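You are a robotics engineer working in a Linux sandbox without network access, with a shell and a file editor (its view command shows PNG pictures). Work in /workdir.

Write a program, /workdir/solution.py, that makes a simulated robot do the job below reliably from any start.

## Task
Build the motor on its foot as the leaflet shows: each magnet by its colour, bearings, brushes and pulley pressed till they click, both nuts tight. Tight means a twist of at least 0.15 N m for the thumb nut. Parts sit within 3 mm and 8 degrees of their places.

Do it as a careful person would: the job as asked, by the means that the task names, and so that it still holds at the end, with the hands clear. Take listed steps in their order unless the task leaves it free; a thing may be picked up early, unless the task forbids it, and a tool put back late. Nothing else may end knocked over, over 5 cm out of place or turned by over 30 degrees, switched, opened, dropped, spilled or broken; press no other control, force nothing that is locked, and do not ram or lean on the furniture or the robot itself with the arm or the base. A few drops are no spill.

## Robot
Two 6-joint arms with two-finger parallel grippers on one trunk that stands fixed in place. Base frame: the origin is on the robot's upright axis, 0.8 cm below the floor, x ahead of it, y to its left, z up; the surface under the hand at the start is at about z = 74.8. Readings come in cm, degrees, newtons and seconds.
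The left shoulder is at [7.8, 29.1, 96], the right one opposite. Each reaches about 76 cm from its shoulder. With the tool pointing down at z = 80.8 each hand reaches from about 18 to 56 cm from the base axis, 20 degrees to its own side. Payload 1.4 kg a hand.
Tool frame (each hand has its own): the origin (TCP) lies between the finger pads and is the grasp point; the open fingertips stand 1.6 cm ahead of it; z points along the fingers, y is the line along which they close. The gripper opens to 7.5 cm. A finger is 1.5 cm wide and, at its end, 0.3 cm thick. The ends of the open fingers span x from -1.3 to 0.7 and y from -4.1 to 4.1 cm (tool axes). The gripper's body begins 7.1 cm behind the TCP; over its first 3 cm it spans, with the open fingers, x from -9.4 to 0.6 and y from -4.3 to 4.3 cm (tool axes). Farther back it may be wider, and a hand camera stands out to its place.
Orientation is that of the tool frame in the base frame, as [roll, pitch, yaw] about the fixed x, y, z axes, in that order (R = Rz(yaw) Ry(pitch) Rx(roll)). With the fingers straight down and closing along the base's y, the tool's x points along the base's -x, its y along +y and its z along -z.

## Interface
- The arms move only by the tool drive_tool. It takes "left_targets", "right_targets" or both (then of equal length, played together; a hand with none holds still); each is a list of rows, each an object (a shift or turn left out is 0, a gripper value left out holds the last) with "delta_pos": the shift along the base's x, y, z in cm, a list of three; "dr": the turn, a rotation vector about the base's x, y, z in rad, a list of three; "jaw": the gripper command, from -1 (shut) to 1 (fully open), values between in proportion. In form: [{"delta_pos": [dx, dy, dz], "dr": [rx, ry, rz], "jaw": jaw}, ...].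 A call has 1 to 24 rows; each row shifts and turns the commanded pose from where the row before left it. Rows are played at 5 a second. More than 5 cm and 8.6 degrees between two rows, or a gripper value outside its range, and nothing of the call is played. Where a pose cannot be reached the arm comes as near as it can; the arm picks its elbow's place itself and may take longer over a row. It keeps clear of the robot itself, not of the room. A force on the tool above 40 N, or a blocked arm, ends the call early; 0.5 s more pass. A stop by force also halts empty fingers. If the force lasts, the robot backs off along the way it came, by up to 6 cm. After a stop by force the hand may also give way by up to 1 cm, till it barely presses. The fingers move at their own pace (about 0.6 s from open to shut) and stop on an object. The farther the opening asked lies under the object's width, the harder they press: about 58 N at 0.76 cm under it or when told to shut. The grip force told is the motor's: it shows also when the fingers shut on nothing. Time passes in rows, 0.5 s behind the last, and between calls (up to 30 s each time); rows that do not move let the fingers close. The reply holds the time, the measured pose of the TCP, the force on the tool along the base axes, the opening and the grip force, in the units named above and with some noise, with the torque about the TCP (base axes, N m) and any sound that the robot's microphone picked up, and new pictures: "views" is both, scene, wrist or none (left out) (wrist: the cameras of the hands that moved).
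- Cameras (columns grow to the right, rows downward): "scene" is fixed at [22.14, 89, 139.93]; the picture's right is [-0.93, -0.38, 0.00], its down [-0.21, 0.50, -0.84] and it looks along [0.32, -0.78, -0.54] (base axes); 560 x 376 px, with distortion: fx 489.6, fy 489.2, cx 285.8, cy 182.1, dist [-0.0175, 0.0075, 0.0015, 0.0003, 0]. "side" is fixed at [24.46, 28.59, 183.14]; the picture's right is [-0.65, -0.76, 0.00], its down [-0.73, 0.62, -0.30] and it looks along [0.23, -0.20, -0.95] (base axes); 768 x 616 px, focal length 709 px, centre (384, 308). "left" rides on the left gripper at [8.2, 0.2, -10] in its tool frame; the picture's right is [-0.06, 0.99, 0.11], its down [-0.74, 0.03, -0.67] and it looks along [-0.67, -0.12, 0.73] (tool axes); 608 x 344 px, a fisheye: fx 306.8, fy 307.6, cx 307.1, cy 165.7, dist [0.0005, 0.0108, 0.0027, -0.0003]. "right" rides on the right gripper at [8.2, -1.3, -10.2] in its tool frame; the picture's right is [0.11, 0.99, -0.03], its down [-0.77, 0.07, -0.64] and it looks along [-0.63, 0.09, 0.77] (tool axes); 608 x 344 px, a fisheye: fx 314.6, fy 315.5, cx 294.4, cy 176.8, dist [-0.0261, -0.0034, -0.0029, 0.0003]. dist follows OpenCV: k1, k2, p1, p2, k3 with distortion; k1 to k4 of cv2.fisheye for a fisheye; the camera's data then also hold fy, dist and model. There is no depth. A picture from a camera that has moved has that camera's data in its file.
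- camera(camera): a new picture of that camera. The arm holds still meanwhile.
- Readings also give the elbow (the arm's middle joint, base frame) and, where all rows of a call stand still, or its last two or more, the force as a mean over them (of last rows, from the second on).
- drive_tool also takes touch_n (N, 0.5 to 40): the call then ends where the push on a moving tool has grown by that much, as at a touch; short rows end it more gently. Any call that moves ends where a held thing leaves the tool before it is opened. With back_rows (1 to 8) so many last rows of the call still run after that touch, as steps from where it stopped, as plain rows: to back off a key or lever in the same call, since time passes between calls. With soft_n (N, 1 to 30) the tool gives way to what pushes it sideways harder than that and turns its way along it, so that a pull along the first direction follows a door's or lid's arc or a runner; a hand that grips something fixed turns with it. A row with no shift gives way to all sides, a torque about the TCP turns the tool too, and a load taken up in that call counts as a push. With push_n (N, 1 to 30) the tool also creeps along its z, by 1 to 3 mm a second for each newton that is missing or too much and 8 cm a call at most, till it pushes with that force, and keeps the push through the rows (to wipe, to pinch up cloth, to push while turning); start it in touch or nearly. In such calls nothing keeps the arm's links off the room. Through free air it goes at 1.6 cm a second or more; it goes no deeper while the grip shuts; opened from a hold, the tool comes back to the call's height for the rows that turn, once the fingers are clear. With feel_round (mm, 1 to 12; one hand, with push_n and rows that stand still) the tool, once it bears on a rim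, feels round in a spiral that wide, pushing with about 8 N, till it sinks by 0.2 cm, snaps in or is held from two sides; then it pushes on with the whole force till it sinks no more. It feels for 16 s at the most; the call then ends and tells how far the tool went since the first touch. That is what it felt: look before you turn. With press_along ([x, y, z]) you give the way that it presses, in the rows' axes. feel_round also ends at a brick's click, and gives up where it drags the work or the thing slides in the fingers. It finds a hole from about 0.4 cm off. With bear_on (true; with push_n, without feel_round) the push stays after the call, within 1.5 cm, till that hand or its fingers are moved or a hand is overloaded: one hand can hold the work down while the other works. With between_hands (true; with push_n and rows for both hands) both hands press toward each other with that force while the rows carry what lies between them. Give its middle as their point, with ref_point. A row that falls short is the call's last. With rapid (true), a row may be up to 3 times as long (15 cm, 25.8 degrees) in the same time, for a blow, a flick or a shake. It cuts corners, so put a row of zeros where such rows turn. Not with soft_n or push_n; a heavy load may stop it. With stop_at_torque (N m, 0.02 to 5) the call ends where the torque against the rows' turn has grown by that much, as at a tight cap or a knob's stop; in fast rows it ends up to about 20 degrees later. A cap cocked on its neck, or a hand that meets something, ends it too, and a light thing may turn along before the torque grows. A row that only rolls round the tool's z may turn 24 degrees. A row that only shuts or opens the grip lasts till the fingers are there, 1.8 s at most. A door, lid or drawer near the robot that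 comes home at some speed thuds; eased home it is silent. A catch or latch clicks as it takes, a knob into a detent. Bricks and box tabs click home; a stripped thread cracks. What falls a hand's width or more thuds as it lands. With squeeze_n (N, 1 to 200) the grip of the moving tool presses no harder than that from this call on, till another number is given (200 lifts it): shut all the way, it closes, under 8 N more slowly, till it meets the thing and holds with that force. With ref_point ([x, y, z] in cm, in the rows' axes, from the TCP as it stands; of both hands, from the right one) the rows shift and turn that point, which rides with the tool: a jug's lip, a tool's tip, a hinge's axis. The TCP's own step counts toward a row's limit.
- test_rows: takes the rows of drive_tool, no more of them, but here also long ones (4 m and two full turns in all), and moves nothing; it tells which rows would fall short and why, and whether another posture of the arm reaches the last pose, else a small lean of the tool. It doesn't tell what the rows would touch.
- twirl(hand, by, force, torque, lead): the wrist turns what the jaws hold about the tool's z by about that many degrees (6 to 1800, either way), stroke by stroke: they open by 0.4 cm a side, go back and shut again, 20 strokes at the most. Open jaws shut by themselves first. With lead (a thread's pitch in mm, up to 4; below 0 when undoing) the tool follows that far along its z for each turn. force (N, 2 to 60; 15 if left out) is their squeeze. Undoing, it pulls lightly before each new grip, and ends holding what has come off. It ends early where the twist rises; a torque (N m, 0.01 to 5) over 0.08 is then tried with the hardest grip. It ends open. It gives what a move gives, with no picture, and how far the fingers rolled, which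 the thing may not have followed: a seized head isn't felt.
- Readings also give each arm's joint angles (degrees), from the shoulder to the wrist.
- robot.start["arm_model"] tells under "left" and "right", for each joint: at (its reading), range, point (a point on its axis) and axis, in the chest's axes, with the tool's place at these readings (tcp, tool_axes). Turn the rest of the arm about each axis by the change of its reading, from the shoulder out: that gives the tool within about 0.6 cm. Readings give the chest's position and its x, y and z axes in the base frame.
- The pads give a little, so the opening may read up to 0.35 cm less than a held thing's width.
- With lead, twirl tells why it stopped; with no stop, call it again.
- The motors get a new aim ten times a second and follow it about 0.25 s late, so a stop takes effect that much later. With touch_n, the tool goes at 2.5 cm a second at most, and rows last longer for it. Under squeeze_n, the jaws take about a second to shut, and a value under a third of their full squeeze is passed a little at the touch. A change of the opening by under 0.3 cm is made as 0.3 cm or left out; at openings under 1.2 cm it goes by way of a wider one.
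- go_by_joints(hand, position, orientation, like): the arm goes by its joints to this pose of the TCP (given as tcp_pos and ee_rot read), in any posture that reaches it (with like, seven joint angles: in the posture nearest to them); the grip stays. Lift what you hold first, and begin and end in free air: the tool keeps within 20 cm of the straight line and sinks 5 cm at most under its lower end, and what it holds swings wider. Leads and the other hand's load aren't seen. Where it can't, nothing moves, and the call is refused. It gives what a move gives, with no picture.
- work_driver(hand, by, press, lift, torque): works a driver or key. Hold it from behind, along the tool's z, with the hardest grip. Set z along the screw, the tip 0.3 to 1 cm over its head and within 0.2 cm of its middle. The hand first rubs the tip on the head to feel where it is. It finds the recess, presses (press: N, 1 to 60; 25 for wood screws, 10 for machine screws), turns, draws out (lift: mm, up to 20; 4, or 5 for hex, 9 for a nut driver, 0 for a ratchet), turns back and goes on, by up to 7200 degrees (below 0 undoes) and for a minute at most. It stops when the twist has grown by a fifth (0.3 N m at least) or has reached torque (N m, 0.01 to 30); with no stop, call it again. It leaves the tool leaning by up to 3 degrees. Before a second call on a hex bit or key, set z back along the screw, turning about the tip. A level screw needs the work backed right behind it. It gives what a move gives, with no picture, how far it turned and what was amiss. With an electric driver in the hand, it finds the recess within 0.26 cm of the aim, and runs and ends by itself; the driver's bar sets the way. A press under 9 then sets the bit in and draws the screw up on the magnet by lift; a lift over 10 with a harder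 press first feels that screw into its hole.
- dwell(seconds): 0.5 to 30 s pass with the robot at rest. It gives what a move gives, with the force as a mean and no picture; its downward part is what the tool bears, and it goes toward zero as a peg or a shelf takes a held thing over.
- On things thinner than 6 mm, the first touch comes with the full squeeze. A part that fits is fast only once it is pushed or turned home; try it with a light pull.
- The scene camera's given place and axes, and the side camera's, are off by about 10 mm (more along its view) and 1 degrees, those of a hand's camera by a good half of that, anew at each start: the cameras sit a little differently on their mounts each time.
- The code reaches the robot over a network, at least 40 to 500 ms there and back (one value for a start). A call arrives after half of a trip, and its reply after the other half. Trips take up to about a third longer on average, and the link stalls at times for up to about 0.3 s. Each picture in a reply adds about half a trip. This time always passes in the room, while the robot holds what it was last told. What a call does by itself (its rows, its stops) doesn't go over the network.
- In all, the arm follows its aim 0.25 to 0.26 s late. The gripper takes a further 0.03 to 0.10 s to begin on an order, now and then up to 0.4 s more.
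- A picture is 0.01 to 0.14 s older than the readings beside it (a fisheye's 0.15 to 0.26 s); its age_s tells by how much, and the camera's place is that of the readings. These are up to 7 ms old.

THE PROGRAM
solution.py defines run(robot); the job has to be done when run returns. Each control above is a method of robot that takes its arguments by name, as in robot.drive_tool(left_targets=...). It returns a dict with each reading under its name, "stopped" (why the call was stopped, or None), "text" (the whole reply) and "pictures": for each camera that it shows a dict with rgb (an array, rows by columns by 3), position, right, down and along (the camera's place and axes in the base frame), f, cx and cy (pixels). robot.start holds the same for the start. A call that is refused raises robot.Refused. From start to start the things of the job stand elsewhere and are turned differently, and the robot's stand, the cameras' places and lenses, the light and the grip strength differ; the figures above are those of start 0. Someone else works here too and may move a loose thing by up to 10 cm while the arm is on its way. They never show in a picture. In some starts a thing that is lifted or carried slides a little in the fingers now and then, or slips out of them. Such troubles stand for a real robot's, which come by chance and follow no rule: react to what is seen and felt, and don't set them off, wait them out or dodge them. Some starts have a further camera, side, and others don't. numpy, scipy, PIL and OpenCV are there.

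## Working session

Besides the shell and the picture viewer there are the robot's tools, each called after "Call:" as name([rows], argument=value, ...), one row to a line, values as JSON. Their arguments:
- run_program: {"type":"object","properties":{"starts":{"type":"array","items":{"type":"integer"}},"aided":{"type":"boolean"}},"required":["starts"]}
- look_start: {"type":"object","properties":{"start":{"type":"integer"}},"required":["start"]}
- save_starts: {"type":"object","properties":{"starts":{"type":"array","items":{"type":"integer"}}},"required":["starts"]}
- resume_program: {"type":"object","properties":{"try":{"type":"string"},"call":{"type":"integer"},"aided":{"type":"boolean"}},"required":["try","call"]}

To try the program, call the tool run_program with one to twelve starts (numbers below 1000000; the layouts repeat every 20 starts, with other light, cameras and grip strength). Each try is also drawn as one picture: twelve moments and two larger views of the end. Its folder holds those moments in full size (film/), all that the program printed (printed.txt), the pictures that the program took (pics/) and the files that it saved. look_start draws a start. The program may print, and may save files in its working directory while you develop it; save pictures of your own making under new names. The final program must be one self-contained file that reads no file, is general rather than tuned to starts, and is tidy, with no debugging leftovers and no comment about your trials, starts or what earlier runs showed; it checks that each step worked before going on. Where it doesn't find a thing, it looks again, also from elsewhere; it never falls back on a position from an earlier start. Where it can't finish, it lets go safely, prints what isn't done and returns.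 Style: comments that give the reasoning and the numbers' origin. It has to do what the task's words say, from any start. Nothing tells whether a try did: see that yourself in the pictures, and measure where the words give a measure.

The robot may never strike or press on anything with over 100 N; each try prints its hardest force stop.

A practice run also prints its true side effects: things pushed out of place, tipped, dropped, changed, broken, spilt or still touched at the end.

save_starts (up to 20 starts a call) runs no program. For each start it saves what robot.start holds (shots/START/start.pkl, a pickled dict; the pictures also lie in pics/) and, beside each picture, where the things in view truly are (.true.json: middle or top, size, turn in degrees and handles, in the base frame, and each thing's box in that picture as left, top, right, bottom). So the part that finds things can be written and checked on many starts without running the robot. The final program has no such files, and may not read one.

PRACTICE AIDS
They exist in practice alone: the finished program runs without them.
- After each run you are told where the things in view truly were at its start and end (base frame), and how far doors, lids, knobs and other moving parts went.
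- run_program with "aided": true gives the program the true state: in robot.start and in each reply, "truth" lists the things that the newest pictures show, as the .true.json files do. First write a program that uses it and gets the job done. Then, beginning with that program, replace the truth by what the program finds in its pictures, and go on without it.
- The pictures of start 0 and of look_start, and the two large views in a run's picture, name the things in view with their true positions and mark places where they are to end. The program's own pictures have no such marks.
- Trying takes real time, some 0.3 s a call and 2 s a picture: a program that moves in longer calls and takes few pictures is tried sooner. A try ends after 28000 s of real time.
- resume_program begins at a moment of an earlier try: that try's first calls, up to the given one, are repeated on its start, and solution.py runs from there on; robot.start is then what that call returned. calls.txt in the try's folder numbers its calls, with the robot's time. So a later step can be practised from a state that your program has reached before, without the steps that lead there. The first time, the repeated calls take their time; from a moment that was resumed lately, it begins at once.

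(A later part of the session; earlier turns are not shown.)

```bash
cd /workdir && cat src/f_fit.py src/g_room.py src/h_grasp.py src/i_watch.py
```

```text
# ---------------------------------------------------------------- fitting shapes to the edges in pictures

class Profiles:
    """How strong an edge a view shows at each half pixel across expected edges."""

    def __init__(self, view, points, directions, reach):
        self.view, self.points = view, points
        self.uv = view.project(points)
        ahead = unit(view.project(points + 0.02 * directions) - self.uv)
        self.normal = ahead[:, ::-1] * [1, -1]
        self.offsets = np.arange(-reach - 1.5, reach + 1.6, 0.5)
        across = self.uv[:, None] + self.normal[:, None] * self.offsets[:, None]
        lines = sample(view.image(), across + ahead[:, None] * np.array([-1.3, 0, 1.3])[:, None, None, None], cv2.INTER_CUBIC)
        self.slope = gaussian_filter1d(lines.mean(0), 1.3, axis=1, order=1, mode="nearest") * 2
        skew = gaussian_filter1d(lines[2] - lines[0], 1.3, axis=1, mode="nearest") / 2.6
        self.raw = np.sqrt(np.maximum((self.slope ** 2).sum(-1) - (skew ** 2).sum(-1), 0))
        # Half strength at a step of some 8 % a pixel, which is well above the sensor's grain.
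        level = 3 + 0.08 * lines[1].mean((1, 2))[:, None]
        self.strength = self.raw ** 2 / (self.raw ** 2 + level ** 2)

    def jacobian(self, pivot):
        """Pixels across each edge for a turn about pivot and for a shift."""
        shift = np.stack([((self.view.project(self.points + 0.01 * e) - self.uv) * self.normal).sum(1) * 100 for e in np.eye(3)], 1)
        return np.c_[np.cross(self.points - pivot, shift), shift]

    def peaks(self, expected, width):
        """The place and strength of the likeliest edge near the expected offsets."""
        raw, rows = self.raw, np.arange(len(self.raw))
        crest = (raw[:, 1:-1] >= raw[:, :-2]) & (raw[:, 1:-1] > raw[:, 2:])
        merit = crest * self.strength[:, 1:-1] * raw[:, 1:-1] ** 0.3
        k = (merit * np.exp(-0.5 * ((self.offsets[1:-1] - expected[:, None]) / width) ** 2)).argmax(1) + 1
        a, b, c = raw[rows, k - 1], raw[rows, k], raw[rows, k + 1]
        return self.offsets[k] + np.clip(0.25 * (c - a) / (2 * b - a - c + 1e-6), -0.25, 0.25), self.strength[rows, k] * crest[rows, k - 1]


def align(profiles, pivot, basis, offset, search):
    """The twist basis @ x that lays expected edges on seen ones; x + offset is a priori normal with unit spread.

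    Returns x, its covariance and the share of the edges that is then found in the pictures.
    """
    Js = [p.jacobian(pivot) @ basis for p in profiles]
    size = basis.shape[1]
    x = np.zeros(size)
    if search:
        rng = np.random.default_rng(0)
        # Trials are spread where the pictures can tell them apart, and draw together round the best ones.
        pixels = math.sqrt(np.mean(np.vstack(Js) ** 2) * size)
        trials = np.vstack([x, rng.normal(0, 1.1, (900, size)) - offset])
        for spread in (0.3, 0.1, 0.0):
            merit = -0.004 * ((trials + offset) ** 2).sum(1)
            for p, J in zip(profiles, Js):
                table = gaussian_filter1d(p.strength, max(pixels * spread, 0.5), axis=1, mode="constant")[::2]
                table[:, [0, -1]] = 0
                k = np.clip((J[::2] @ trials.T - p.offsets[0]) * 2 + 0.5, 0, table.shape[1] - 1).astype(int)
                merit += np.take_along_axis(table, k, 1).sum(0) * 2 / sum(map(len, Js))
            best = trials[np.argsort(-merit)[:10]]
            trials = np.vstack([best, np.repeat(best, 50, 0) + rng.normal(0, spread + 1e-9, (500, size))])
        x = best[0]
    for width in (2.0, 1.4, 1.0, 0.8, 0.8):
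        H, g, found = np.eye(size), x + offset, []
        for p, J in zip(profiles, Js):
            place, strength = p.peaks(J @ x, width)
            miss = J @ x - place
            found.append(strength / (1 + (miss / width) ** 2) ** 2)
            # Half a pixel of error per edge point; neighbours share much of theirs.
            weight = found[-1] / 0.5 ** 2 * min(1, 150 / len(J))
            H, g = H + J.T @ (J * weight[:, None]), g + J.T @ (miss * weight)
        x = x - np.linalg.solve(H, g)
    return x, np.linalg.inv(H), np.concatenate(found).mean()


def unhidden(view, points, others):
    """Which points the view shows, with the hands as they stood and the other bodies in the way."""
    eye = view.T[:3, 3]
    seen = sample(view.lens.lit, view.project(points), cv2.INTER_NEAREST) > 0
    for tool, width in view.hands():
        a, b = (apply(inverse(tool), p) for p in (points, eye))
        for piece in HAND:
            seen &= ~piece.blocks(a, b, width, 0.14)
    rays = unit(eye - points)
    for other in others:
        seen &= other.entries(points, rays, 0.025).min(0) > np.linalg.norm(eye - points, axis=-1)
    return seen


def spread(turn, shift):
    """A basis of twists from the spreads of the turn (degrees) and of the shift (cm) along the base's axes."""
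    sigma = np.r_[np.radians(turn) * np.ones(3), np.array(shift) * np.ones(3)]
    return np.diag(sigma)[:, sigma > 0]


def on_table(turn, shift):
    return spread((0, 0, turn), (shift, shift, 0))


class Fit:
    """Moves bodies, as one rigid group, onto their edges in the views."""

    def __init__(self, bodies, views, basis, others=(), rounds=3, search=True, pivot=None):
        self.pivot, self.x = bodies[0].middle() if pivot is None else pivot, np.zeros(basis.shape[1])
        self.support, self.count, self.doubt = 0.0, 0, basis @ basis.T
        self.change = np.eye(4)
        starts = [body.T for body in bodies]
        for turn in range(rounds):
            wide, profiles = search and turn < (rounds + 1) // 3, []
            for view in views:
                eye, edges = view.T[:3, 3], []
                for body in bodies:
                    points, directions = body.edges(eye)
                    seen = unhidden(view, points, [b for b in (*bodies, *others) if b is not body])
                    seen &= np.abs((unit(points - eye) * directions).sum(1)) < 0.97
                    edges.append(np.c_[points, directions][seen])
                edges = np.vstack(edges)
                if len(edges) >= 6:
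                    sway = np.abs(basis[3:]).max() + np.abs(basis[:3]).max() * bodies[0].shape.radius
                    reach = min(3 + 2.2 * sway * view.lens.focal[0] / np.linalg.norm(eye - self.pivot), 60) if wide else 4
                    profiles.append(Profiles(view, edges[:, :3], edges[:, 3:], round(reach)))
            if not profiles:
                self.support, self.count = 0.0, 0
                break
            step, doubt, self.support = align(profiles, self.pivot + (basis @ self.x)[3:], basis, self.x, wide)
            self.x, self.doubt = self.x + step, basis @ doubt @ basis.T
            self.count = sum(len(p.uv) for p in profiles)
            self.change = moved(pose(None, self.pivot), basis @ self.x) @ pose(None, -self.pivot)
            for body, T in zip(bodies, starts):
                body.T = self.change @ T
        self.twist = basis @ self.x


def finger_edges(width, eye):
    points, directions = [], []
    for side, (k, count) in itertools.product((1, -1), enumerate((14, 4, 3, 14, 20, 6))):
        # The pad's edges are outlines only when the camera looks at the pad's face.
        if k >= 2 or width / 2 - side * eye[1] > 1.0 and width > 1.5:
            a, b = (FINGER_OUTLINES[side][k:k + 2] + [0, width / 2, 0]) * [1, side, 1]
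            margin = 0.3 if count < 5 else 0.1
            points.append(a + (b - a) * np.linspace(margin, 1 - margin, count)[:, None])
            directions.append(np.tile(unit(b - a), (count, 1)))
    return np.vstack(points), np.vstack(directions)


def find_mount(arm, views):
    """Where the camera truly sits on the hand: the fingers, open and shut, are its calibration target."""
    basis, x, eye = spread(0.45, (0.45, 0.45, 0.65)), np.zeros(6), arm.stated_mount[:3, 3]
    for reach in (50, 50, 4, 4, 4):
        profiles = []
        for view in views:
            view.T = moved(arm.stated_mount, basis @ x)
            profiles.append(Profiles(view, *finger_edges(view.width if view.width > 0.05 else SHUT, eye), reach))
        step, doubt, support = align(profiles, eye, -basis, x, reach > 4)
        x = x + step
    if support < 0.4:
        x, doubt = 0 * x, np.eye(6)
    arm.mount = arm.seen_mount = moved(arm.stated_mount, basis @ x)
    arm.mount_information = np.linalg.inv(basis @ doubt @ basis.T + np.diag(POSE_DOUBT ** 2))
    for view in views:
        view.T = view.predicted()
    return support


# ---------------------------------------------------------------- keeping clear

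def finger_balls():
    """Balls (x, y, z, radius) that fill one finger, its pad at y = 0."""
    balls = []
    for z, radius in ((1.42, .18), (1.0, .2), (0.5, .24), (-0.1, .3), (-0.8, .37), (-1.6, .5), (-2.6, .7), (-4.2, 1.0), (-5.7, 1.25), (-7.0, 1.2)):
        back = np.interp(z, (-3.7, -3.4, -2.2, 1.6), (-9.4, -7.4, -3.8, -0.57))
        count = int((0.66 - back - 2 * radius) / (1.7 * radius)) + 2
        balls += [[x, radius, z, radius] for x in np.linspace(back + radius, 0.66 - radius, count)]
    return np.array(balls)


def string_of_balls(a, b, radius):
    return np.c_[np.linspace(a, b, int(np.linalg.norm(np.subtract(b, a)) / (1.5 * radius)) + 2)] @ np.eye(3, 4) + [0, 0, 0, radius]


FINGER_BALLS = finger_balls()
PALM_BALLS = np.vstack([string_of_balls([x, -3.3, -8.0], [x, 3.3, -8.0], 1.25) for x in np.linspace(-8.3, -0.5, 5)]
                       + [string_of_balls([-4.4, 0, -11], [-4.4, 0, -17], 3.7)])
SHELF = np.array([[-30.0, -43.0, 60.0], [18.0, 43.0, 90.0]])         # the robot's own stand, in front of its trunk


def placed(T, balls):
    centres = balls[..., :3] @ np.swapaxes(T[..., :3, :3], -1, -2) + T[..., None, :3, 3]
    return np.concatenate([centres, np.broadcast_to(balls[..., 3:], centres.shape[:-1] + (1,))], -1)


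def hand_balls(arm):
    camera = apply(arm.mount, [0, 0, -1.3])
    return np.vstack([FINGER_BALLS, FINGER_BALLS * [1, -1, 1, 1], PALM_BALLS, string_of_balls([0, 0, -12.5], camera, 1.0), [*camera, 1.8]])


def body_balls(body):
    """Points on a body's hull, about a centimetre apart, as balls without size."""
    corners = body.shape.corners
    corners = corners[np.unique((corners / 0.9).round(), axis=0, return_index=True)[1]]
    return body.world(corners) @ np.eye(3, 4)


def arm_balls(arm, q, width, loaded=True):
    kin, links, hand = arm.kin, arm.kin.links(q), hand_balls(arm)
    if loaded and arm.held:
        hand = np.vstack([hand, body_balls(arm.held.at(arm.hold))])
    slide = np.zeros_like(hand)
    slide[:2 * len(FINGER_BALLS), 1] = np.repeat([0.5, -0.5], len(FINGER_BALLS))
    hand = hand + np.multiply.outer(width, slide)
    return np.concatenate([placed(links[5] @ kin.tool0, hand),
                           placed(links[3], string_of_balls(kin.points[3], kin.points[4] + [2.5, 0, 0], 3.8)),
                           placed(links[2], string_of_balls(kin.points[2] + [2, 0, 4], kin.points[3], 4.2))], -2)


class Room:
    """All that the arms have to keep clear of."""
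    ARM_GAP = 3.0                      # nearer than this, the robot refuses to bring its arms together

    def __init__(self, table):
        self.table, self.bodies = table, []
        self.open = np.full(MAP_SIZE[::-1], 50, np.float32)     # cm to the nearest unknown thing, for each map cell

    def map_unknown(self):
        """Where no picture shows bare table and no known body hides it, something unknown may stand."""
        unseen = self.table.weight == 0
        cells = self.table.points(np.stack(np.meshgrid(*map(np.arange, MAP_SIZE)), -1))
        for body in self.bodies:
            unseen &= body.distance(cells + 0.5 * UP) > 1.5
        unseen &= (cells[..., 0] > 40) | (np.abs(cells[..., 1]) > 58)
        unseen = cv2.morphologyEx(unseen.astype(np.uint8), cv2.MORPH_OPEN, disc(2 * GRID))
        self.open = (cv2.distanceTransform(1 - unseen, cv2.DIST_L2, 5) - cv2.distanceTransform(unseen, cv2.DIST_L2, 5)) / GRID + 0.5

    def without(self, *bodies):
        return [body for body in self.bodies if body not in bodies]

    def gaps(self, balls, skip=()):
        """How far each ball is from the table, the robot's stand, the unknown things and the bodies."""
        points, radii = balls[..., :3].reshape(-1, 3), balls[..., 3].ravel()
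        height = points[:, 2] - self.table.z
        # Unknown things count as 25 cm high. Ahead of the robot stands the leaflet, which leans back by some 40 degrees.
        base = points[:, :2] - np.outer(0.5 * height * np.clip((60 - np.abs(points[:, 1])) / 5, 0, 1), [1, 0])
        unknown = np.maximum(sample(self.open, (base - MAP_LOW) * GRID) + 0.15 * height, height - 25)
        shelf = np.linalg.norm(points - np.clip(points, *SHELF), axis=1)
        gaps = np.minimum(np.minimum(height, shelf), unknown) - radii
        for body in self.without(*skip):
            offset = points - body.middle()
            near = np.flatnonzero(np.einsum("ij,ij->i", offset, offset) < (body.shape.radius * body.scale + radii + 2.5) ** 2)
            if len(near):
                gaps[near] = np.minimum(gaps[near], body.distance(points[near], 6) - radii[near])
        return gaps.reshape(balls.shape[:-1])

    def arm_gaps(self, arm, balls):
        other = arm_balls(arm.other, arm.other.angles(), arm.other.width)
        other = other[(other[:, 3] > 1.5) | (np.arange(len(other)) % 4 == 0)]
        return (cdist(balls[..., :3].reshape(-1, 3), other[:, :3]) - other[:, 3]).min(1).reshape(balls.shape[:-1]) - balls[..., 3] - self.ARM_GAP

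    def route(self, arm, goal, width):
        """Corners of a short way through free air to the joint angles goal, or None."""
        start, skip = arm.angles(), (arm.held,)
        width = max(width, arm.width)

        def gaps(balls):
            return np.minimum(self.gaps(balls, skip), self.arm_gaps(arm, balls) + 1.5)

        ends = arm_balls(arm, np.array([start, goal]), width)
        end_gaps = gaps(ends).min(1, keepdims=True)

        def clear(a, b):
            travel = np.linalg.norm(np.diff(arm_balls(arm, np.linspace(a, b, 4), width), axis=0), axis=-1).sum(0).max()
            path = np.linspace(a, b, int(travel / 1.5) + 2)
            for part in (path[2::5], path):
                balls = arm_balls(arm, part, width)
                # 2 cm of room cover the arm's lag; near its ends a way only has to be gaining room.
                need = (end_gaps - 0.3 + 0.05 * np.linalg.norm(balls[:, None] - ends, axis=-1)).min(1)
                if len(part) and (gaps(balls) < np.minimum(need, 2.0)).any():
                    return False
            return True

        if clear(start, goal):
            return [goal]
        rng = np.random.default_rng(0)

        def stations(q):
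            T = arm.kin.forward(q)
            lifted, margins = arm.kin.solve([shifted(T, way * far) for way in (UP, -T[:3, 2]) for far in (3, 6, 10, 15)])
            found = [*lifted[margins > 3], *(q - [0, back, 0, 0, 0, 0] for back in (4, 9, 15, 24))]
            found += [q + (HOME - q) * rng.uniform(0, 1, 6) * [rng.uniform(), 1, 1, 1, 1, 1] for _ in range(14)]
            return [q] + [s for s in found if clear(q, s)]

        def length(*corners):
            return np.linalg.norm(np.diff(corners, axis=0) * [0.8, 0.8, 0.6, 0.35, 0.3, 0.2], axis=1).sum()

        for a, b in sorted(itertools.product(stations(start), stations(goal)), key=lambda pair: length(start, *pair, goal))[1:]:
            if clear(a, b):
                return [q for q in (a, b) if q is not start and q is not goal] + [goal]
        return None


# ---------------------------------------------------------------- choosing grasps

ANY = np.arange(0, 360, 3)
# Two opposite lines, along a part's z, that the pads can press: the point midway between them, the directions (degrees)
# in which the fingers may close, the width, and between which heights the fingertips may end.
Pinch = namedtuple("Pinch", "middle turns width low high")
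MAGNET_PINCHES = [Pinch((0, 1.35), [0, 180], 4.32, 2.6, 3.9)]
PINCHES = {
    "foot": [Pinch((x, 0), ANY, 0.48, 5.0, 6.0) for x in (STUD, -STUD)],
    "bearing": [Pinch((0, 0), ANY, 2.38, 0.35, 0.35)],
    "red magnet": MAGNET_PINCHES,
    "blue magnet": MAGNET_PINCHES,
    "armature": [Pinch((0, 0), ANY, 0.78, 7.0, 8.5)],
    "spacer": [Pinch((0, 0), ANY, 1.58, 0.2, 0.2)],
    "can": [Pinch((0, 0), ANY, 5.78, 3.8, 4.5)],
    "shield": [Pinch((0, 0), np.r_[75:106:5, 255:286:5], 5.8, 0.2, 0.2)],
    "brush": [Pinch((0, 0), [0, 180], 1.18, 2.0, 2.3), Pinch((0, 0), [90, 270], 0.8, 2.0, 2.3)],
    "nut": [Pinch((0, 0), ANY, 2.16, 0.4, 0.4)],
    "fan": [Pinch((0, 0), np.r_[0:360:45], 5.0, 0.6, 0.6)],
    "pulley": [Pinch((0, 0), ANY, 2.4, 0.1, 0.1)],
}
TWO_ENDED = ("bearing", "spacer", "can", "pulley", "red magnet", "blue magnet")
Grasp = namedtuple("Grasp", "arm body hold width opening")
TIP_GAP = 0.12                         # fingertips stay this far above what a part lies on


def upright(body):
    return abs(body.T[2, 2]) > 0.7


def spun(T, count=36):
    return np.array([T @ pose(about(UP, 360 * k / count)) for k in range(count)])


def reversed_pose(body, T):
    """The pose in which a part whose ends are alike fills the same place, end for end."""
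    return T @ pose(about([0, 1, 0], 180), [0, 0, 2 * body.shape.middle[2] * body.scale])


def is_round(body):
    return PINCHES[body.kind][0].turns is ANY and body.kind != "foot"


def grounded(body, floor):
    return shifted(body.T, (floor - body.corners()[:, 2].min()) * UP)


def resting(body, floor):
    """The pose into which a body that was let go a little askew settles on a level floor."""
    up = body.T[2, :3]
    flat = np.sign(up) * (np.abs(up) == np.abs(up).max())
    if not upright(body) and is_round(body):
        flat = up
    turn = Rotation.align_vectors([UP], [body.T[:3, :3] @ flat])[0].as_matrix()
    return grounded(body.at(pose(turn, body.middle()) @ shifted(body.T, -body.middle())), floor)


def lean(T):
    """Degrees by which a tool is tilted about its closing line; above 0 the camera's side is the lower one."""
    return np.degrees(np.arctan2(-T[..., 2, 0], -T[..., 2, 2]))


def trial_grasps(body, floor, rng, count):
    """Tool poses that pinch the body with a level closing line, and the widths between the pads."""
    poses, widths, axis = [], [], body.T[:3, 2]
    for pinch in PINCHES[body.kind]:
        turns = np.radians(pinch.turns)
        closing = np.c_[np.cos(turns), np.sin(turns), 0 * turns] @ body.T[:3, :3].T
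        closing = closing[np.abs(closing[:, 2]) < 0.2]
        if not len(closing):
            continue
        y = closing[rng.integers(len(closing), size=count)]
        level = unit(np.cross(UP, y))
        tilt = np.radians(rng.uniform(-50, 65, (count, 1)))
        z = np.cos(tilt) * np.cross(level, y) - np.sin(tilt) * level
        R = np.stack([np.cross(y, z), y, z], -1)
        heights = rng.uniform(pinch.low, pinch.high, count)
        other_end = rng.random(count) < (axis[2] < 0 if upright(body) else 0.5 * (body.kind in TWO_ENDED))
        heights = np.where(other_end, body.shape.box[1, 2] - heights, heights)
        deepest = body.world(np.c_[np.tile(pinch.middle, (count, 1)), heights])
        if not upright(body):
            deepest[:, 2] = np.maximum(deepest[:, 2] - 1.0, floor + TIP_GAP)
        # A tilted finger reaches deepest with a corner.
        corner = np.clip(tilt / math.radians(30), -1, 1)
        origin = deepest - (R @ (TIP + corner * [0.6, 0, 0])[..., None])[..., 0]
        origin[:, 2:] += 0.6 * (1 - np.abs(corner)) * np.abs(np.sin(tilt))
        T = np.tile(np.eye(4), (count, 1, 1))
        T[:, :3, :3], T[:, :3, 3] = R, origin
        poses.append(T)
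        widths.append(np.full(count, pinch.width * body.scale))
    return (np.vstack(poses), np.concatenate(widths)) if poses else (np.zeros((0, 4, 4)), np.zeros(0))


def reach_cost(room, arm, poses, rise=0.0):
    """A quick rating of tool poses: by the joints' limits, there and rise cm higher, and the hand's height over the table."""
    hand = hand_balls(arm)
    hand = hand[(hand[:, 0] < -8) | (hand[:, 0] > 7) | (hand[:, 2] > 1.2)]
    heights = poses[:, 2, :3] @ hand[:, :3].T + poses[:, 2, 3:] - hand[:, 3] - needed_room(hand)
    costs, left = np.full(len(poses), np.inf), np.flatnonzero(heights.min(1) > room.table.z)
    margins = arm.kin.solve([poses[left], shifted(poses[left], (rise + 4) * UP)])[1].min(0)
    costs[left] = np.where(margins > 5, 8 / np.maximum(margins, 5), np.inf)
    return costs


def needed_room(hand):
    """The camera steers the fingertips; farther back the hand's doubtful tilt, some 2 degrees, needs room."""
    return 0.045 * np.linalg.norm((hand[:, :3] - TIP)[:, ::2], axis=1)


def crowding(room, arm, poses, openings, body, at):
    """How cramped the hand is at tool poses and just above them, with the body at another pose: infinite if it touches."""
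    costs, openings, left = np.zeros(len(poses)), np.broadcast_to(openings, len(poses)), np.arange(len(poses))
    for rise in (0, 1.2, 3):
        balls = arm_balls(arm, arm.kin.solve(shifted(poses[left], rise * UP))[0], openings[left], loaded=False)
        need = needed_room(hand_balls(arm))
        need = np.r_[need, np.full(balls.shape[1] - len(need), 1.5)]
        spare = room.gaps(balls, (body,)) - need
        if at is not None:
            spare = np.minimum(spare, body.at(at).distance(balls[..., :3]) - balls[..., 3] - need)
        costs[left] += np.where(spare.min(1) < 0, np.inf, np.sqrt(np.exp(-np.abs(spare) / (0.15 + need)).sum(1)) / 4)
        left = left[np.isfinite(costs[left])]
        if not len(left):
            break
    return costs


class Transfer:
    """The easiest way to bring a body into one of the goal poses, with changes of grasp at stops on the table.

    Grasps and resting poses form a graph. Its edges are first rated by reach alone; only those on the best way so far
    are tested against the room, till a way is left that has passed.
    """
    HOP = 2.0                          # the cost of taking a part once more, against that of a cramped pose

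    def __init__(self, room, arms, body, goals, stops, liking, rise, rng):
        self.room, self.body, self.grasps = room, body, []
        self.poses = np.array([body.T, *stops, *goals])
        self.final = np.arange(len(self.poses)) > len(stops)
        costs = []
        for arm in arms:
            holds, widths = self.holds(arm, goals[0], rng)
            spare = np.minimum(rng.choice([0.6, 1.0, 1.8, 1.8], len(holds)), OPEN - widths)
            self.grasps += [Grasp(arm, body, *row) for row in zip(holds, widths, widths + spare)]
            tools = self.poses[:, None] @ np.linalg.inv(holds)
            costs.append([reach_cost(room, arm, T, rise * final) + (liking(T) if final else (lean(T) / 70) ** 2) + 0.4 / spare
                          for T, final in zip(tools, self.final)])
        self.costs = np.hstack(costs) + 0.8
        self.tested = ~np.isfinite(self.costs)
        for _ in range(150):
            way = self.best_way()
            untested = [(p, g) for p, g in way if not self.tested[p, g]]
            if not untested:
                break
            self.test(*untested[0])
        if not way or untested:
            raise Failure(f"no grasp is found for the {body.kind}")
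        self.grasp, self.direct = self.grasps[way[0][1]], len(way) == 2
        # Where the first grasp may end, and what it costs from there on.
        ends = np.isfinite(self.onward) & (self.final == self.direct) & (np.arange(len(self.poses)) > 0)
        self.ends, self.end_costs = self.poses[ends], self.onward[ends]

    def holds(self, arm, goal, rng):
        body, floor = self.body, self.body.corners()[:, 2].min()
        poses, widths = trial_grasps(body, floor, rng, 3000)
        chosen = rng.permutation(np.flatnonzero(np.isfinite(reach_cost(self.room, arm, poses))))[:300]
        if not upright(body):
            chosen = np.r_[chosen, rng.permutation(len(poses))[:400]]
        late_poses, late_widths = trial_grasps(body.at(goal), floor, rng, 150)
        return np.vstack([np.linalg.inv(poses[chosen]) @ body.T, np.linalg.inv(late_poses) @ goal]), np.r_[widths[chosen], late_widths]

    def best_way(self):
        """Pairs of pose and grasp, from where the body lies to a goal."""
        self.onward = np.where(self.final, 0.0, np.inf)
        for _ in range(4):
            self.carrying = (self.costs[1:] + self.onward[1:, None]).min(0)
            self.onward = np.where(self.final, 0.0, (self.costs + self.carrying).min(1) + self.HOP)
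        way, p = [], 0
        while np.isfinite(self.onward[0]) and not self.final[p]:
            g = (self.costs[p] + self.carrying).argmin()
            way.append((p, g))
            p = (self.costs[1:, g] + self.onward[1:]).argmin() + 1
            way.append((p, g))
        return way

    def test(self, p, g):
        """Tests one grasp at a pose, and with it the arm's other grasps there."""
        arm = self.grasps[g].arm
        which = [i for i in np.flatnonzero(~self.tested[p]) if self.grasps[i].arm is arm]
        tools = self.poses[p] @ np.linalg.inv([self.grasps[i].hold for i in which])
        openings = np.array([self.grasps[i].opening for i in which])
        self.costs[p, which] += crowding(self.room, arm, tools, openings, self.body, self.poses[p]) - (0.8 if p == 0 else 1.6)
        self.tested[p, which] = True


# ---------------------------------------------------------------- choosing where to look from

class Outlook:
    """What a hand's camera would see from a tool pose."""
    project = View.project

    def __init__(self, arm, tool, width):
        self.lens, self.T = arm.lens, tool @ arm.mount
        self.hands = lambda: ((tool, width), (arm.other.tool(), arm.other.width))


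def insight(view, body, others, point, reach):
    """How well (an inverse covariance) a body's edges round a point tell its place in a view."""
    eye = view.T[:3, 3]
    points, directions = body.edges(eye)
    near = np.linalg.norm(points - point, axis=1) < reach
    points, directions = points[near], directions[near]
    seen = unhidden(view, points, [b for b in others if b is not body])
    across = unit(np.cross(points[seen] - eye, directions[seen])) * view.lens.focal[0] / np.linalg.norm(point - eye)
    return across.T @ across / (20 + len(across)) / 0.3 ** 2


def outlooks(room, arm, point, rng, near=15, far=28, count=3000):
    """Joint angles, well clear of everything, from which the arm's camera has a point in its picture."""
    azimuth, height = rng.uniform(0, 2 * math.pi, count), np.radians(rng.uniform(20, 80, count))
    along = np.c_[np.cos(azimuth) * np.cos(height), np.sin(azimuth) * np.cos(height), -np.sin(height)]
    right = unit(np.cross(UP, along))
    # The point is to lie in the half of the picture that the fingers leave free.
    aside = Rotation.from_euler("ZYX", rng.uniform([-70, -22, -20], [70, 22, -2], (count, 3)), degrees=True).as_matrix()
    cameras = np.tile(np.eye(4), (count, 1, 1))
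    cameras[:, :3, :3] = np.stack([right, np.cross(along, right), along], -1) @ aside
    cameras[:, :3, 3] = point - along * rng.uniform(near, far, (count, 1))
    q, margins = arm.kin.solve(cameras @ inverse(arm.mount))
    q = q[margins > 6][:500]
    balls = arm_balls(arm, q, OPEN)
    return q[(room.gaps(balls).min(1) > 2.2) & (room.arm_gaps(arm, balls).min(1) > 2.0)]


def best_outlook(room, arm, bodies, point, known, rng, reach=3.0):
    """Where an arm's camera adds most to what the known views tell of the bodies' places round a point."""
    before = [sum((insight(view, body, room.bodies, point, reach) for view in known), np.eye(3) / 0.3 ** 2) for body in bodies]

    def doubt(q):
        view = Outlook(arm, arm.kin.forward(q), OPEN)
        return sum(np.trace(np.linalg.inv(H + insight(view, body, room.bodies, point, reach))) for body, H in zip(bodies, before))

    here = arm.angles()
    found = [(doubt(q), q) for q in outlooks(room, arm, point, rng)[:70]]
    if arm.width > OPEN - 0.5 and room.arm_gaps(arm, arm_balls(arm, here, OPEN)).min() > 1.0:
        found.append((0.7 * doubt(here), None))
    if not found:
        raise Failure("there is no room to look")
    return min(found, key=lambda pair: pair[0])[1]
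```

```bash
cd /workdir && cat src/j_hands.py src/k_fitter.py exp/dev.py exp/aid.py exp/steps.py exp/e11.py
```

```text
# ---------------------------------------------------------------- looking, picking and placing

# Postures whose pictures overlap and cover an arm's side of the table, with the fingers 15 cm or more above it.
SURVEY = np.array([[-35, 12, 92, 76, 90, 0], [-25, 42, 58, 70, 90, -80], [-10, 42, 58, 80, 110, 70], [0, 0, 110, 70, 90, 0],
                   [10, 42, 58, 75, 70, -70], [25, 45, 55, 60, 90, 0], [30, 42, 58, 75, 70, 85], [50, 25, 80, 75, 105, 90],
                   [50, 10, 95, 75, 90, 20]], float)
HAND_HEIGHT = 25.0                     # the hands start about this far above the table


class Worker:
    def __init__(self, robot):
        self.robot = robot
        self.arms = left, right = [Arm(robot, "left"), Arm(robot, "right")]
        left.other, right.other = right, left
        self.table = Table(left.reading[2, 3] - HAND_HEIGHT)
        self.room = Room(self.table)
        self.rng = np.random.default_rng(0)

    def picture(self, arm):
        reply = self.robot.camera(camera=arm.side)
        return View(arm, reply["pictures"][arm.side])

    def look(self, arm):
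        view = self.picture(arm)
        self.table.register(view)
        arm.believe(view.T @ inverse(arm.mount))
        return view

    def survey(self):
        views = []
        self.arms[1].follow([SURVEY[0]])
        for arm in self.arms:
            own = []
            for q in SURVEY:
                arm.follow([q], 4.0, jaw=0)
                own.append(self.picture(arm))
            arm.follow([HOME], 4.0, jaw=OPEN)
            own.append(self.picture(arm))
            find_mount(arm, own[::3])
            views += own
        for view in views:
            view.T = view.predicted()
        self.table.calibrate(self.arms, views)
        return views

    def headroom(self, arm, T, width):
        """How far above pose T the hand is out from between things."""
        heights = np.array([0, 1.5, 3, 4.5, 6, 8, 10, 12])
        q, margins = arm.kin.solve([shifted(T, height * UP) for height in heights])
        count = max(np.cumprod(margins > 3).sum(), 1)
        gaps = self.room.gaps(arm_balls(arm, q[:count], width), (arm.held,)).min(1)
        return heights[np.minimum(gaps, 1.8).argmax()]

    def go(self, arm, goal, jaw=None):
        """Moves through free air to a tool pose or to joint angles; the other arm makes way if it has to."""
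        width = arm.width if jaw is None else jaw
        rise = self.headroom(arm, arm.tool(), arm.width)
        if rise:
            self.slide(arm, rise * UP, 1.5)
        T = goal if np.ndim(goal) == 2 else arm.kin.forward(goal)
        rise = self.headroom(arm, T, width)
        q = arm.kin.solve([shifted(T, rise * UP), T])[0]
        free = self.room.arm_gaps(arm, arm_balls(arm, q, width)).min() > 0
        corners = self.room.route(arm, q[0], width) if free else None
        if corners is None and goal is not HOME and np.abs(arm.other.angles() - HOME).max() > 5:
            self.go(arm.other, HOME)
            corners = self.room.route(arm, q[0], width)
        if corners is None:
            raise Failure(f"the {arm.side} arm finds no free way")
        if np.abs(q[0] - arm.q).max() > 20:
            arm.residue = np.zeros(6)
        stopped = arm.follow(corners, jaw=jaw) or rise and arm.follow(arm.line(shifted(T, 0.8 * rise * UP), T), 1.2)
        if stopped:
            raise Failure(f"the {arm.side} arm was stopped: {stopped}")

    def slide(self, arm, shift, step=1.0, **options):
        return arm.follow(arm.line(shifted(arm.tool(), shift)), step, **options)

    def pick(self, grasp):
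        arm, body = grasp.arm, grasp.body
        others = self.room.without(body)
        T = body.T @ inverse(grasp.hold)
        rise = min(body.corners()[:, 2].max() - apply(T, TIP)[2], 2.5) + 1.8
        self.go(arm, shifted(T, rise * UP), grasp.opening)
        views = [self.look(arm)]
        fit = Fit([body], views, on_table(4, 0.3), others)
        say("pick", body.kind, arm.side, "lean %.0f open %.1f" % (lean(arm.tool()), grasp.opening), fit.twist[2:5], "sup %.2f" % fit.support, views[0].patches)
        if fit.support < 0.2:
            raise Failure(f"the {body.kind} isn't where it was")
        T = body.T @ inverse(grasp.hold)
        arm.follow(arm.line(shifted(T, (rise - 1.3) * UP)), 1.0)
        arm.follow(arm.line(shifted(T, 0.15 * UP)), 0.7)
        views.append(self.look(arm))
        fit = Fit([body], views[1:], on_table(1, 0.1), others)
        T = body.T @ inverse(grasp.hold)
        e0 = apply(T, TIP) - apply(arm.tool(), TIP)
        e1 = arm.trim(T)
        arm.grip(0)
        view = self.look(arm)
        fit2 = Fit([body], [view], on_table(3, 0.2), others)
        arm.held, arm.hold = body, inverse(arm.tool()) @ body.T
        say("  refit", fit.twist[2:5], "err", e0, e1, "width", arm.width, "%.2f" % grasp.width, "moved", fit2.twist[2:5], "sup %.2f" % fit2.support, "hold err", difference(arm.hold, grasp.hold) * [57, 57, 57, 1, 1, 1])
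        if abs(arm.width + 0.15 - grasp.width) > 0.35:
            self.let_go(arm, grasp.opening, rise)
            raise Failure(f"the fingers missed the {body.kind}")
        self.slide(arm, 3 * UP)
        say("  lifted", difference(arm.tool(), shifted(T, 3 * UP)) * [57, 57, 57, 1, 1, 1], arm.force)

    def let_go(self, arm, opening, rise):
        arm.held.T = arm.tool() @ arm.hold
        arm.grip(min(opening, OPEN))
        arm.held = arm.hold = None
        self.slide(arm, rise * UP)

    def best_goal(self, grasp, goals, extra=0.0):
        """Of several poses, the one in which the part is best set down as it now sits in the fingers."""
        arm = grasp.arm
        for lift in (0.1, 0.4):
            tools = shifted(goals @ inverse(arm.hold), lift * UP)
            costs = reach_cost(self.room, arm, tools) + extra
            left = np.flatnonzero(np.isfinite(costs))
            if len(left):
                costs[left] += crowding(self.room, arm, tools[left], grasp.opening, grasp.body, None)
            if np.isfinite(costs.min()):
                return goals[costs.argmin()]
        raise Failure(f"the {grasp.body.kind} can't be set down as it is held")

    def set_down(self, grasp, goal):
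        arm, body = grasp.arm, grasp.body
        self.go(arm, shifted(goal @ inverse(arm.hold), 2 * UP))
        self.measure_hold(arm, [self.look(arm)])
        T = goal @ inverse(arm.hold)
        arm.follow(arm.line(shifted(T, 0.5 * UP)), 0.8)
        self.lower(arm, (arm.tool() - T)[2, 3] + 0.25)
        say("  down", difference(arm.tool(), T) * [57, 57, 57, 1, 1, 1])
        self.let_go(arm, grasp.opening, 3.5)
        body.T = resting(body, self.table.z)
        fit = Fit([body], [self.look(arm)], on_table(4, 0.3), self.room.without(body))
        say("  rests", fit.twist[2:5], "sup %.2f" % fit.support, tr(body.kind))

    def lower(self, arm, depth, point=TIP):
        """Lowers the hand by the shoulder alone, so that no other joint breaks loose."""
        turn = depth / -arm.sinking(point)[2]
        return arm.play([arm.q + [0, arm.band[1] + turn * share, 0, 0, 0, 0] for share in np.linspace(0, 1, 7)])

    def measure_hold(self, arm, views):
        """Finds how the part sits in the fingers: it can turn about their closing line and slide between the pads."""
        body = arm.held
        body.T = arm.tool() @ arm.hold
        basis = np.kron(np.eye(2), arm.tool()[:3, :3]) @ spread((0.7, 2.5, 0.7), (0.15, 0.05, 0.15))
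        fit = Fit([body], views, basis, self.room.without(body), rounds=4, pivot=apply(arm.tool(), TIP))
        before, arm.hold = arm.hold, inverse(arm.tool()) @ body.T
        say("  hold change", difference(arm.hold, before) * [57, 57, 57, 1, 1, 1], "sup %.2f" % fit.support, fit.count, np.sqrt(np.diag(fit.doubt)) * [57, 57, 57, 10, 10, 10])
        return fit

    def free_spots(self, body, count=5):
        """Places on the table that both arms reach easily, with the most room round them."""
        spots = np.array([[x, y, self.table.z] for x in range(32, 52, 2) for y in range(-30, 31, 2)], float)
        room = np.min([other.distance(spots + 0.5 * UP) - 0.4 * np.ptp(other.corners()[:, 2]) for other in self.room.without(body)], 0)
        reach = np.max([np.linalg.norm((spots - arm.kin.base)[:, :2], axis=1) for arm in self.arms], 0)
        costs = 10 / np.maximum(room - 0.6 * body.shape.radius, 0.01) + np.maximum(reach - 48, 0) / 6
        found = []
        while len(found) < count and costs.min() < 12:
            found.append(spots[costs.argmin()])
            costs[np.linalg.norm(spots - found[-1], axis=1) < 7] = np.inf
        return found

    def stops(self, body):
        """Poses in which the body can be laid down for a change of grasp."""
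        faces = [resting(body, self.table.z)]
        if body.kind.endswith("magnet") and not upright(body):
            # Set on its end a little askew, a magnet rights itself; that spares the hand some of the quarter turn.
            faces += [pose(about([1, 0, 0], tilt)) for tilt in (-5, 5, 175, 185)]
        centred = [shifted(T, -body.at(T).middle() * [1, 1, 0]) for T in faces]
        centred = [grounded(body.at(T), 0.0) for T in centred]
        return [turned @ T for spot in self.free_spots(body) for T in centred for turned in spun(pose(None, spot), 12)]

    def fetch(self, body, goals, rise, liking):
        """Takes a body so that it can be set into one of the goal poses, changing the grasp on the table if need be."""
        for _ in range(5):
            if body.kind in TWO_ENDED and body.T[2, 2] < -0.7:
                body.T = reversed_pose(body, body.T)
            t0 = time.time()
            plan = Transfer(self.room, self.arms, body, goals, self.stops(body), liking, rise, self.rng)
            say("fetch", body.kind, "hops", len(plan.best_way()) // 2, "cost %.1f" % plan.onward[0], "%.1fs" % (time.time() - t0))
            self.pick(plan.grasp)
            if plan.direct:
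                return plan.grasp
            self.set_down(plan.grasp, self.best_goal(plan.grasp, plan.ends, plan.end_costs))
        raise Failure(f"the {body.kind} can't be brought into a good grasp")


# ---------------------------------------------------------------- guiding a part to its place

class Fitter(Worker):
    def __init__(self, robot):
        super().__init__(robot)
        self.motor = []

    def look_at_motor(self, arm, shaken=0.0):
        """A view whose pose is tied to the motor's edges, so that errors of the table's map drop out."""
        view = self.look(arm)
        others = self.room.without(*self.motor)
        if arm.held:
            arm.held.T = arm.tool() @ arm.hold
        if shaken:
            fit = Fit(self.motor, [view], on_table(8 * shaken, shaken), others)
            say("  motor moved", fit.twist[2:5] * [57, 1, 1], "sup %.2f" % fit.support)
        copies = [body.at(body.T) for body in self.motor]
        lever = np.eye(6)
        lever[3:, :3] = np.cross(np.eye(3), view.T[:3, 3] - copies[0].middle())
        doubt = lever @ np.linalg.inv(view.information) @ lever.T * 4 + spread(0.1, 0.04) ** 2
        fit = Fit(copies, [view], np.linalg.cholesky(doubt), others, rounds=2, search=False)
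        view.T, view.fit = inverse(fit.change) @ view.T, fit
        arm.believe(view.T @ inverse(arm.mount))
        if arm.held:
            arm.held.T = arm.tool() @ arm.hold
        return view

    def watch(self, arm, bodies, point, known, reach=3.0):
        q = best_outlook(self.room, arm, bodies, point, known, self.rng, reach)
        if q is not None:
            self.go(arm, q, OPEN)
        return self.look_at_motor(arm)

    def aim(self, arm, goal, point):
        """Sets the held part so that the shoulder alone lowers it to its goal pose. Returns how high above that it is."""
        inside = apply(arm.hold, point)
        for attempt in range(6):
            if is_round(arm.held):
                goal = goal @ pose(about(UP, signed_angle(goal[:3, 0], arm.held.T[:3, 0], goal[:3, 2])))
            T, way = goal @ inverse(arm.hold), arm.sinking(inside) / arm.sinking(inside)[2]
            miss = apply(arm.tool(), inside) - apply(T, inside)
            height, before = miss[2], arm.q
            if attempt == 5:
                break
            if height < 0.15 or np.linalg.norm(miss - way * 0.45) > 0.5:
                arm.follow(arm.line(shifted(T, 1.3 * UP), shifted(T, 0.5 * way)), 0.6, free=height > 0.15)
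            else:
                arm.trim(shifted(T, way * np.clip(height, 0.35, 0.6)), inside, across=0.035, along=0.2, tilt=0.8 if arm.held.shape.radius > 3 else 2.0)
            if arm.q is before:
                break
            self.look_at_motor(arm)
        say("  aimed", attempt, miss - way * height, "h %.2f" % height, difference(arm.tool(), T)[:3] * 57)
        return height

    def sight(self, arm, target, point):
        """Measures, with both cameras, the held part and the loose part that it is to go onto."""
        body = arm.held
        views = [self.look_at_motor(arm, 0.05)]
        views.append(self.watch(arm.other, [body, target], apply(body.T, point), views, max(3.0, body.shape.radius)))
        if target.kind == "armature":
            fit = Fit([target], views, spread((1.5, 1.5, 0), (0.03, 0.03, 0.05)), self.room.without(target), rounds=4, pivot=target.T[:3, 3])
            say("  armature", fit.twist * [57, 57, 57, 1, 1, 1], "sup %.2f" % fit.support, target.T[:2, 2] * 57)
        self.measure_hold(arm, views)
        self.views = views

    def enter(self, arm, gate, target, point=(0, 0, 0), depth=0.15):
        """Leads the held part into an opening; gate() is its pose when it stands at the mouth."""
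        for shift in ((0, 0), (0, 0), (0.08, 0), (-0.08, 0), (0, 0.08), (0, -0.08)):
            arm.follow(arm.line(shifted(gate() @ inverse(arm.hold), 1.3 * UP), shifted(gate() @ inverse(arm.hold), 0.7 * UP)), 0.8)
            self.sight(arm, target, point)
            height = self.aim(arm, shifted(gate(), [*shift, 0]), point)
            self.lower(arm, height + 0.7, apply(arm.hold, point))
            self.look_at_motor(arm)
            sunk = apply(gate(), point) - apply(arm.held.T, point)
            say("  enter", shift, "at", -sunk, tr(arm.held.kind)[-2:])
            snap(self, arm.held.kind)
            if sunk[2] > depth:
                return
        raise Failure(f"the {arm.held.kind} doesn't go in")

    def press(self, arm, T, opening):
        """Presses down with the fingertips, which touch at tool pose T, till something clicks."""
        self.go(arm, shifted(T, 1.5 * UP), opening) if np.linalg.norm((arm.tool() - T)[:2, 3]) > 1.5 else arm.grip(opening)
        arm.follow(arm.line(shifted(T, 1.3 * UP), shifted(T, 0.4 * UP)), 0.8)
        self.look_at_motor(arm)
        way = arm.sinking(TIP) / arm.sinking(TIP)[2]
        arm.trim(shifted(T, 0.3 * way), across=0.07, along=0.2)
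        self.lower(arm, (arm.tool() - T)[2, 3] + 0.3)
        arm.push_point, touch, clicked = TIP, arm.q, False
        for force in range(8, 38, 4):
            stopped = arm.play([touch] * 3, push=-force * UP)
            say("  press", force, arm.force, apply(arm.tool(), TIP) - apply(T, TIP), arm.q - touch)
            clicked = "click" in arm.reply["text"]
            if stopped or clicked:
                break
        arm.play([arm.q] * 4, push=np.zeros(3))
        self.slide(arm, 2 * UP)
        return clicked

import pickle, time, os, traceback, sys
np.set_printoptions(suppress=True, precision=2, linewidth=200)
class Log:
    def __init__(s, robot):
        s.r = robot; s.log = [("start", {}, robot.start)]; s.start = robot.start; s.Refused = robot.Refused; s.last = robot.start; s.truth=robot.start.get("truth")
    def __getattr__(s, n):
        if n.startswith('__'): raise AttributeError(n)
        f = getattr(s.r, n)
        def g(**k):
            t = time.time()
            o = f(**k); o["wall"] = time.time() - t
            s.log.append((n, k, o))
            if "left_tcp_pos" in o: s.last = o
            if o.get("truth"): s.truth=o["truth"]
            x=[l for l in o["text"].split("\n") if not l.startswith(("left_","right_","clock","chest","left joints","right joints"))]
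            if x and n!="camera": say("  TEXT",x,[k for k in o if k not in s.start and 'mean' not in k and 'joints allow' not in k and k!='wall'])
            return o
        return g
def say(*a):
    with open("say.txt","a") as f: print("#%d t%.0f"%(len(ROBOT.log)-1+BASE,ROBOT.last["clock"]),*a,file=f)
class P(pickle.Pickler):
    def persistent_id(s,o):
        if isinstance(o,Log): return ("robot",)
        if isinstance(o,Shape): return ("shape",[k for k in SHAPES if SHAPES[k] is o][0])
        if isinstance(o,type) and globals().get(o.__name__) is o and o.__module__==Log.__module__: return ("class",o.__name__)
class U(pickle.Unpickler):
    def persistent_load(s,p): return ROBOT if p[0]=="robot" else SHAPES[p[1]] if p[0]=="shape" else globals()[p[1]]
def checkpoint(name,state):
    with open(f"ck_{name}.pkl","wb") as f: P(f).dump(state)
    say("CHECKPOINT",name)
def restore(path): return U(open(path,"rb")).load()
ROBOT=None;BASE=0
def run(robot):
    global ROBOT
    ROBOT = r = Log(robot)
    try: main(r)
    except Exception as e:
        say(traceback.format_exc()); print('CRASH',repr(e)[:150])
    finally: pickle.dump(r.log, open("log.pkl", "wb"))
KIND={'ball bearing':'bearing','black pulley':'pulley','blue magnet':'blue magnet','red magnet':'red magnet','brass spacer':'spacer','cooling fan':'fan','copper armature':'armature','end shield':'shield','motor foot':'foot','parts block':'block','steel motor can':'can','thumb nut':'nut','yellow carbon brush':'brush'}
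def body_of(t,dz,scale):
    k=KIND[t['name']];R=about(UP,t['yaw'])@about([1,0,0],t['tilt']*(-1 if k=='red magnet' else 1))
    b=Body(k,pose(R),scale);b.T[:3,3]=np.array(t['centre'])-b.middle();b.T[2,3]+=t['foot_top_z'][0]+dz-b.corners()[:,2].min();return b

def populate(w,V,truth):
    f=[t for t in truth if t['name']=='motor foot'][0];w.scale=sc=f['size'][0]/12.4;dz=w.table.z-f['foot_top_z'][0]
    w.room.bodies=[body_of(t,dz,sc) for t in truth if t['name'] in KIND and t['centre'][1]<69]
    for b in w.room.bodies:
        vs=sorted([v for v in V if v.shows(v.project(b.middle()[None]))[0]],key=lambda v:np.linalg.norm(v.T[:3,3]-b.middle()))[:3]
        Fit([b],vs,on_table(2,.3),w.room.without(b))
    w.room.map_unknown()
def alltruth(r):
    out=[]
    for _,_,o in r.log:
        for t in o.get('truth') or []:
            if not any(u['name']==t['name'] and np.linalg.norm(np.subtract(u['centre'],t['centre']))<.5 for u in out): out.append(t)
    return out
def part(w,kind,i=0): return [b for b in w.room.bodies if b.kind==kind][i]
def tr(*names): return [(t['name'][-8:],t['centre'],t['yaw'],t['tilt'],t['foot_top_z']) for t in ROBOT.truth if any(n in t['name'] for n in names)]
def resume(r,run,name):
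    import glob
    s=os.getcwd().split('_start')[1].split('_')[0]
    global BASE
    d=f'/workdir/runs/{run:03d}_start{s}';BASE=int([l for l in open(d+'/say.txt') if l.strip().endswith('CHECKPOINT '+name)][-1].split()[0][1:])
    return restore(d+f'/ck_{name}.pkl')

SN=[0]
def snap(w,name):
    SN[0]+=1
    for v in w.views: v.floats=None
    with open(f"snap_{SN[0]:02d}_{name.replace(' ','')}.pkl","wb") as f: P(f).dump((w.views,w.room.bodies,[(a.held,a.hold) for a in w.arms]))

def straight(T): return ((lean(T) - 5) / 12) ** 2
def on(w,body,x=0,y=0,z=0,turn=0): return body.T@pose(about(UP,turn),np.array([x,y,z])*w.scale)
def loose(w,kind): return min([b for b in w.room.without(*w.motor) if b.kind==kind],key=lambda b:b.T[0,3])
def bring(w,b,goals,liking=straight):
    g=w.fetch(b,goals,2.0,liking);goal=w.best_goal(g,goals)
    w.go(g.arm,shifted(goal@inverse(g.arm.hold),2.0*UP));w.look_at_motor(g.arm)
    return g,g.arm,goal
def gate(target,goal):
    rel=inverse(target.T)@goal
    return lambda: target.T@rel
def sink(w,arm,z):
    """down the guide till the part's origin is at height z"""
    T=shifted(arm.tool(),(z-arm.held.T[2,3]-.25)*UP);arm.follow(arm.line(T),.5,free=False);w.look_at_motor(arm);say('  sunk to',arm.held.T[2,3]-z,tr(arm.held.kind))
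def tips_on(arm,P):
    R=arm.tool()[:3,:3];R=Rotation.align_vectors([-UP],[R[:,2]])[0].as_matrix()@R
    return pose(R,P-R@TIP)
def rel(w,b): return difference(b.T,w.motor[0].T)[3:]@w.motor[0].T[:3,:3]/w.scale
def check(w,arm,b,T,basis=None):
    b.T=T;v=w.look_at_motor(arm);u=w.look_at_motor(arm.other);f=Fit([b],[v,u],spread(1.5,.12),w.room.without(b),rounds=4);w.views=[v,u];snap(w,'done'+b.kind)
    say('CHECK',b.kind,rel(w,b),f.twist[:3]*57,'sup %.2f'%f.support,tr(b.kind,'foot'));w.motor.append(b)
def s_bearing1(w):
    foot=w.motor[0];b=loose(w,'bearing');g,arm,goal=bring(w,b,spun(on(w,foot,z=2.1)))
    end_bearing1(w,g,goal)
def end_bearing1(w,g,goal):
    foot=w.motor[0];arm,b=g.arm,g.body
    w.enter(arm,gate(foot,goal),foot,depth=.1);w.let_go(arm,g.width+.6,1.5);say(tr('bearing'))
    w.press(arm,tips_on(arm,foot.world([0,0,2.4])),1.3);check(w,arm,b,on(w,foot,z=1.4))
def s_magnet(w,kind,turn):
    foot=w.motor[0];b=loose(w,kind);seat=on(w,foot,z=1.4,turn=turn)@pose(None,[0,-.06,0])
    g,arm,goal=bring(w,b,seat[None]);P=np.array([0,2,0])*w.scale
    arm.follow(arm.line(shifted(goal@inverse(arm.hold),1.0*UP)),.8);w.sight(arm,foot,P);snap(w,kind)
    h=w.aim(arm,goal,P);w.lower(arm,h+.3,apply(arm.hold,P));w.look_at_motor(arm);say('  at',rel(w,b),tr(kind))
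    w.let_go(arm,g.width+.8,3.);check(w,arm,b,seat)
def s_red(w): s_magnet(w,'red magnet',180)
def s_blue(w): s_magnet(w,'blue magnet',0)
def s_armature(w):
    foot=w.motor[0];b=loose(w,'armature');g,arm,goal=bring(w,b,spun(on(w,foot,z=4.3)))
    w.enter(arm,gate(foot,goal),foot)
    w.enter(arm,gate(foot,shifted(goal,-2.1*w.scale*UP)),foot);sink(w,arm,foot.world([0,0,1.4])[2])
    w.let_go(arm,3.,4.5);check(w,arm,b,on(w,foot,z=1.4))
def on_shaft(w,kind,z):
    foot=w.motor[0];a=part(w,'armature');b=loose(w,kind);g,arm,goal=bring(w,b,spun(on(w,a,z=10.88)))
    w.enter(arm,gate(a,goal),a);sink(w,arm,foot.world([0,0,z])[2]);return g,arm,b
def s_spacer(w):
    g,arm,b=on_shaft(w,'spacer',6.7);w.let_go(arm,3.,6.);check(w,arm,b,on(w,part(w,'armature'),z=5.08))
def s_can(w):
    foot=w.motor[0];b=loose(w,'can');g,arm,goal=bring(w,b,spun(on(w,foot,z=1.4))) if 0 else (None,)*3
    goals=spun(on(w,foot,z=1.4));g=w.fetch(b,goals,10.,straight);arm=g.arm;goal=shifted(w.best_goal(g,goals),4.4*w.scale*UP)
    w.go(arm,shifted(goal@inverse(arm.hold),8.5*UP));w.look_at_motor(arm)
    arm.follow(arm.line(shifted(goal@inverse(arm.hold),2*UP)),1.2);w.look_at_motor(arm)
    w.enter(arm,gate(foot,goal),foot);sink(w,arm,foot.world([0,0,1.4])[2]);w.let_go(arm,OPEN,7.);check(w,arm,b,on(w,foot,z=1.4))
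def s_shield(w):
    foot=w.motor[0];a=part(w,'armature');b=loose(w,'shield');g,arm,goal=bring(w,b,spun(on(w,foot,z=12.28),2))
    w.enter(arm,lambda:pose(goal[:3,:3],a.world([0,0,10.88])),a)
    w.enter(arm,gate(foot,shifted(goal,-(12.28-9.45)*w.scale*UP)),foot);sink(w,arm,foot.world([0,0,7.6])[2]);w.let_go(arm,OPEN,5.);check(w,arm,b,shifted(goal,-(12.28-7.6)*w.scale*UP))
def s_bearing2(w):
    foot=w.motor[0];g,arm,b=on_shaft(w,'bearing',8.8);w.let_go(arm,g.width+.6,1.5);say(tr('bearing'))
    w.press(arm,tips_on(arm,foot.world([0,0,9.2])),1.3);check(w,arm,b,on(w,foot,z=8.2))
def steps(w,names):
    for n in names.split():
        say('=====',n);globals()['s_'+n](w);checkpoint(n,w)

def main(r):
    global Grasp
    G=Grasp;Grasp=namedtuple("Grasp", "cost arm body hold width opening rise");w,g,goal,v,u=resume(r,15,'hover');Grasp=G
    end_bearing1(w,g,shifted(goal,.13*w.scale*UP));checkpoint('bearing1',w)
    steps(w,'red blue armature spacer can shield bearing2')
```

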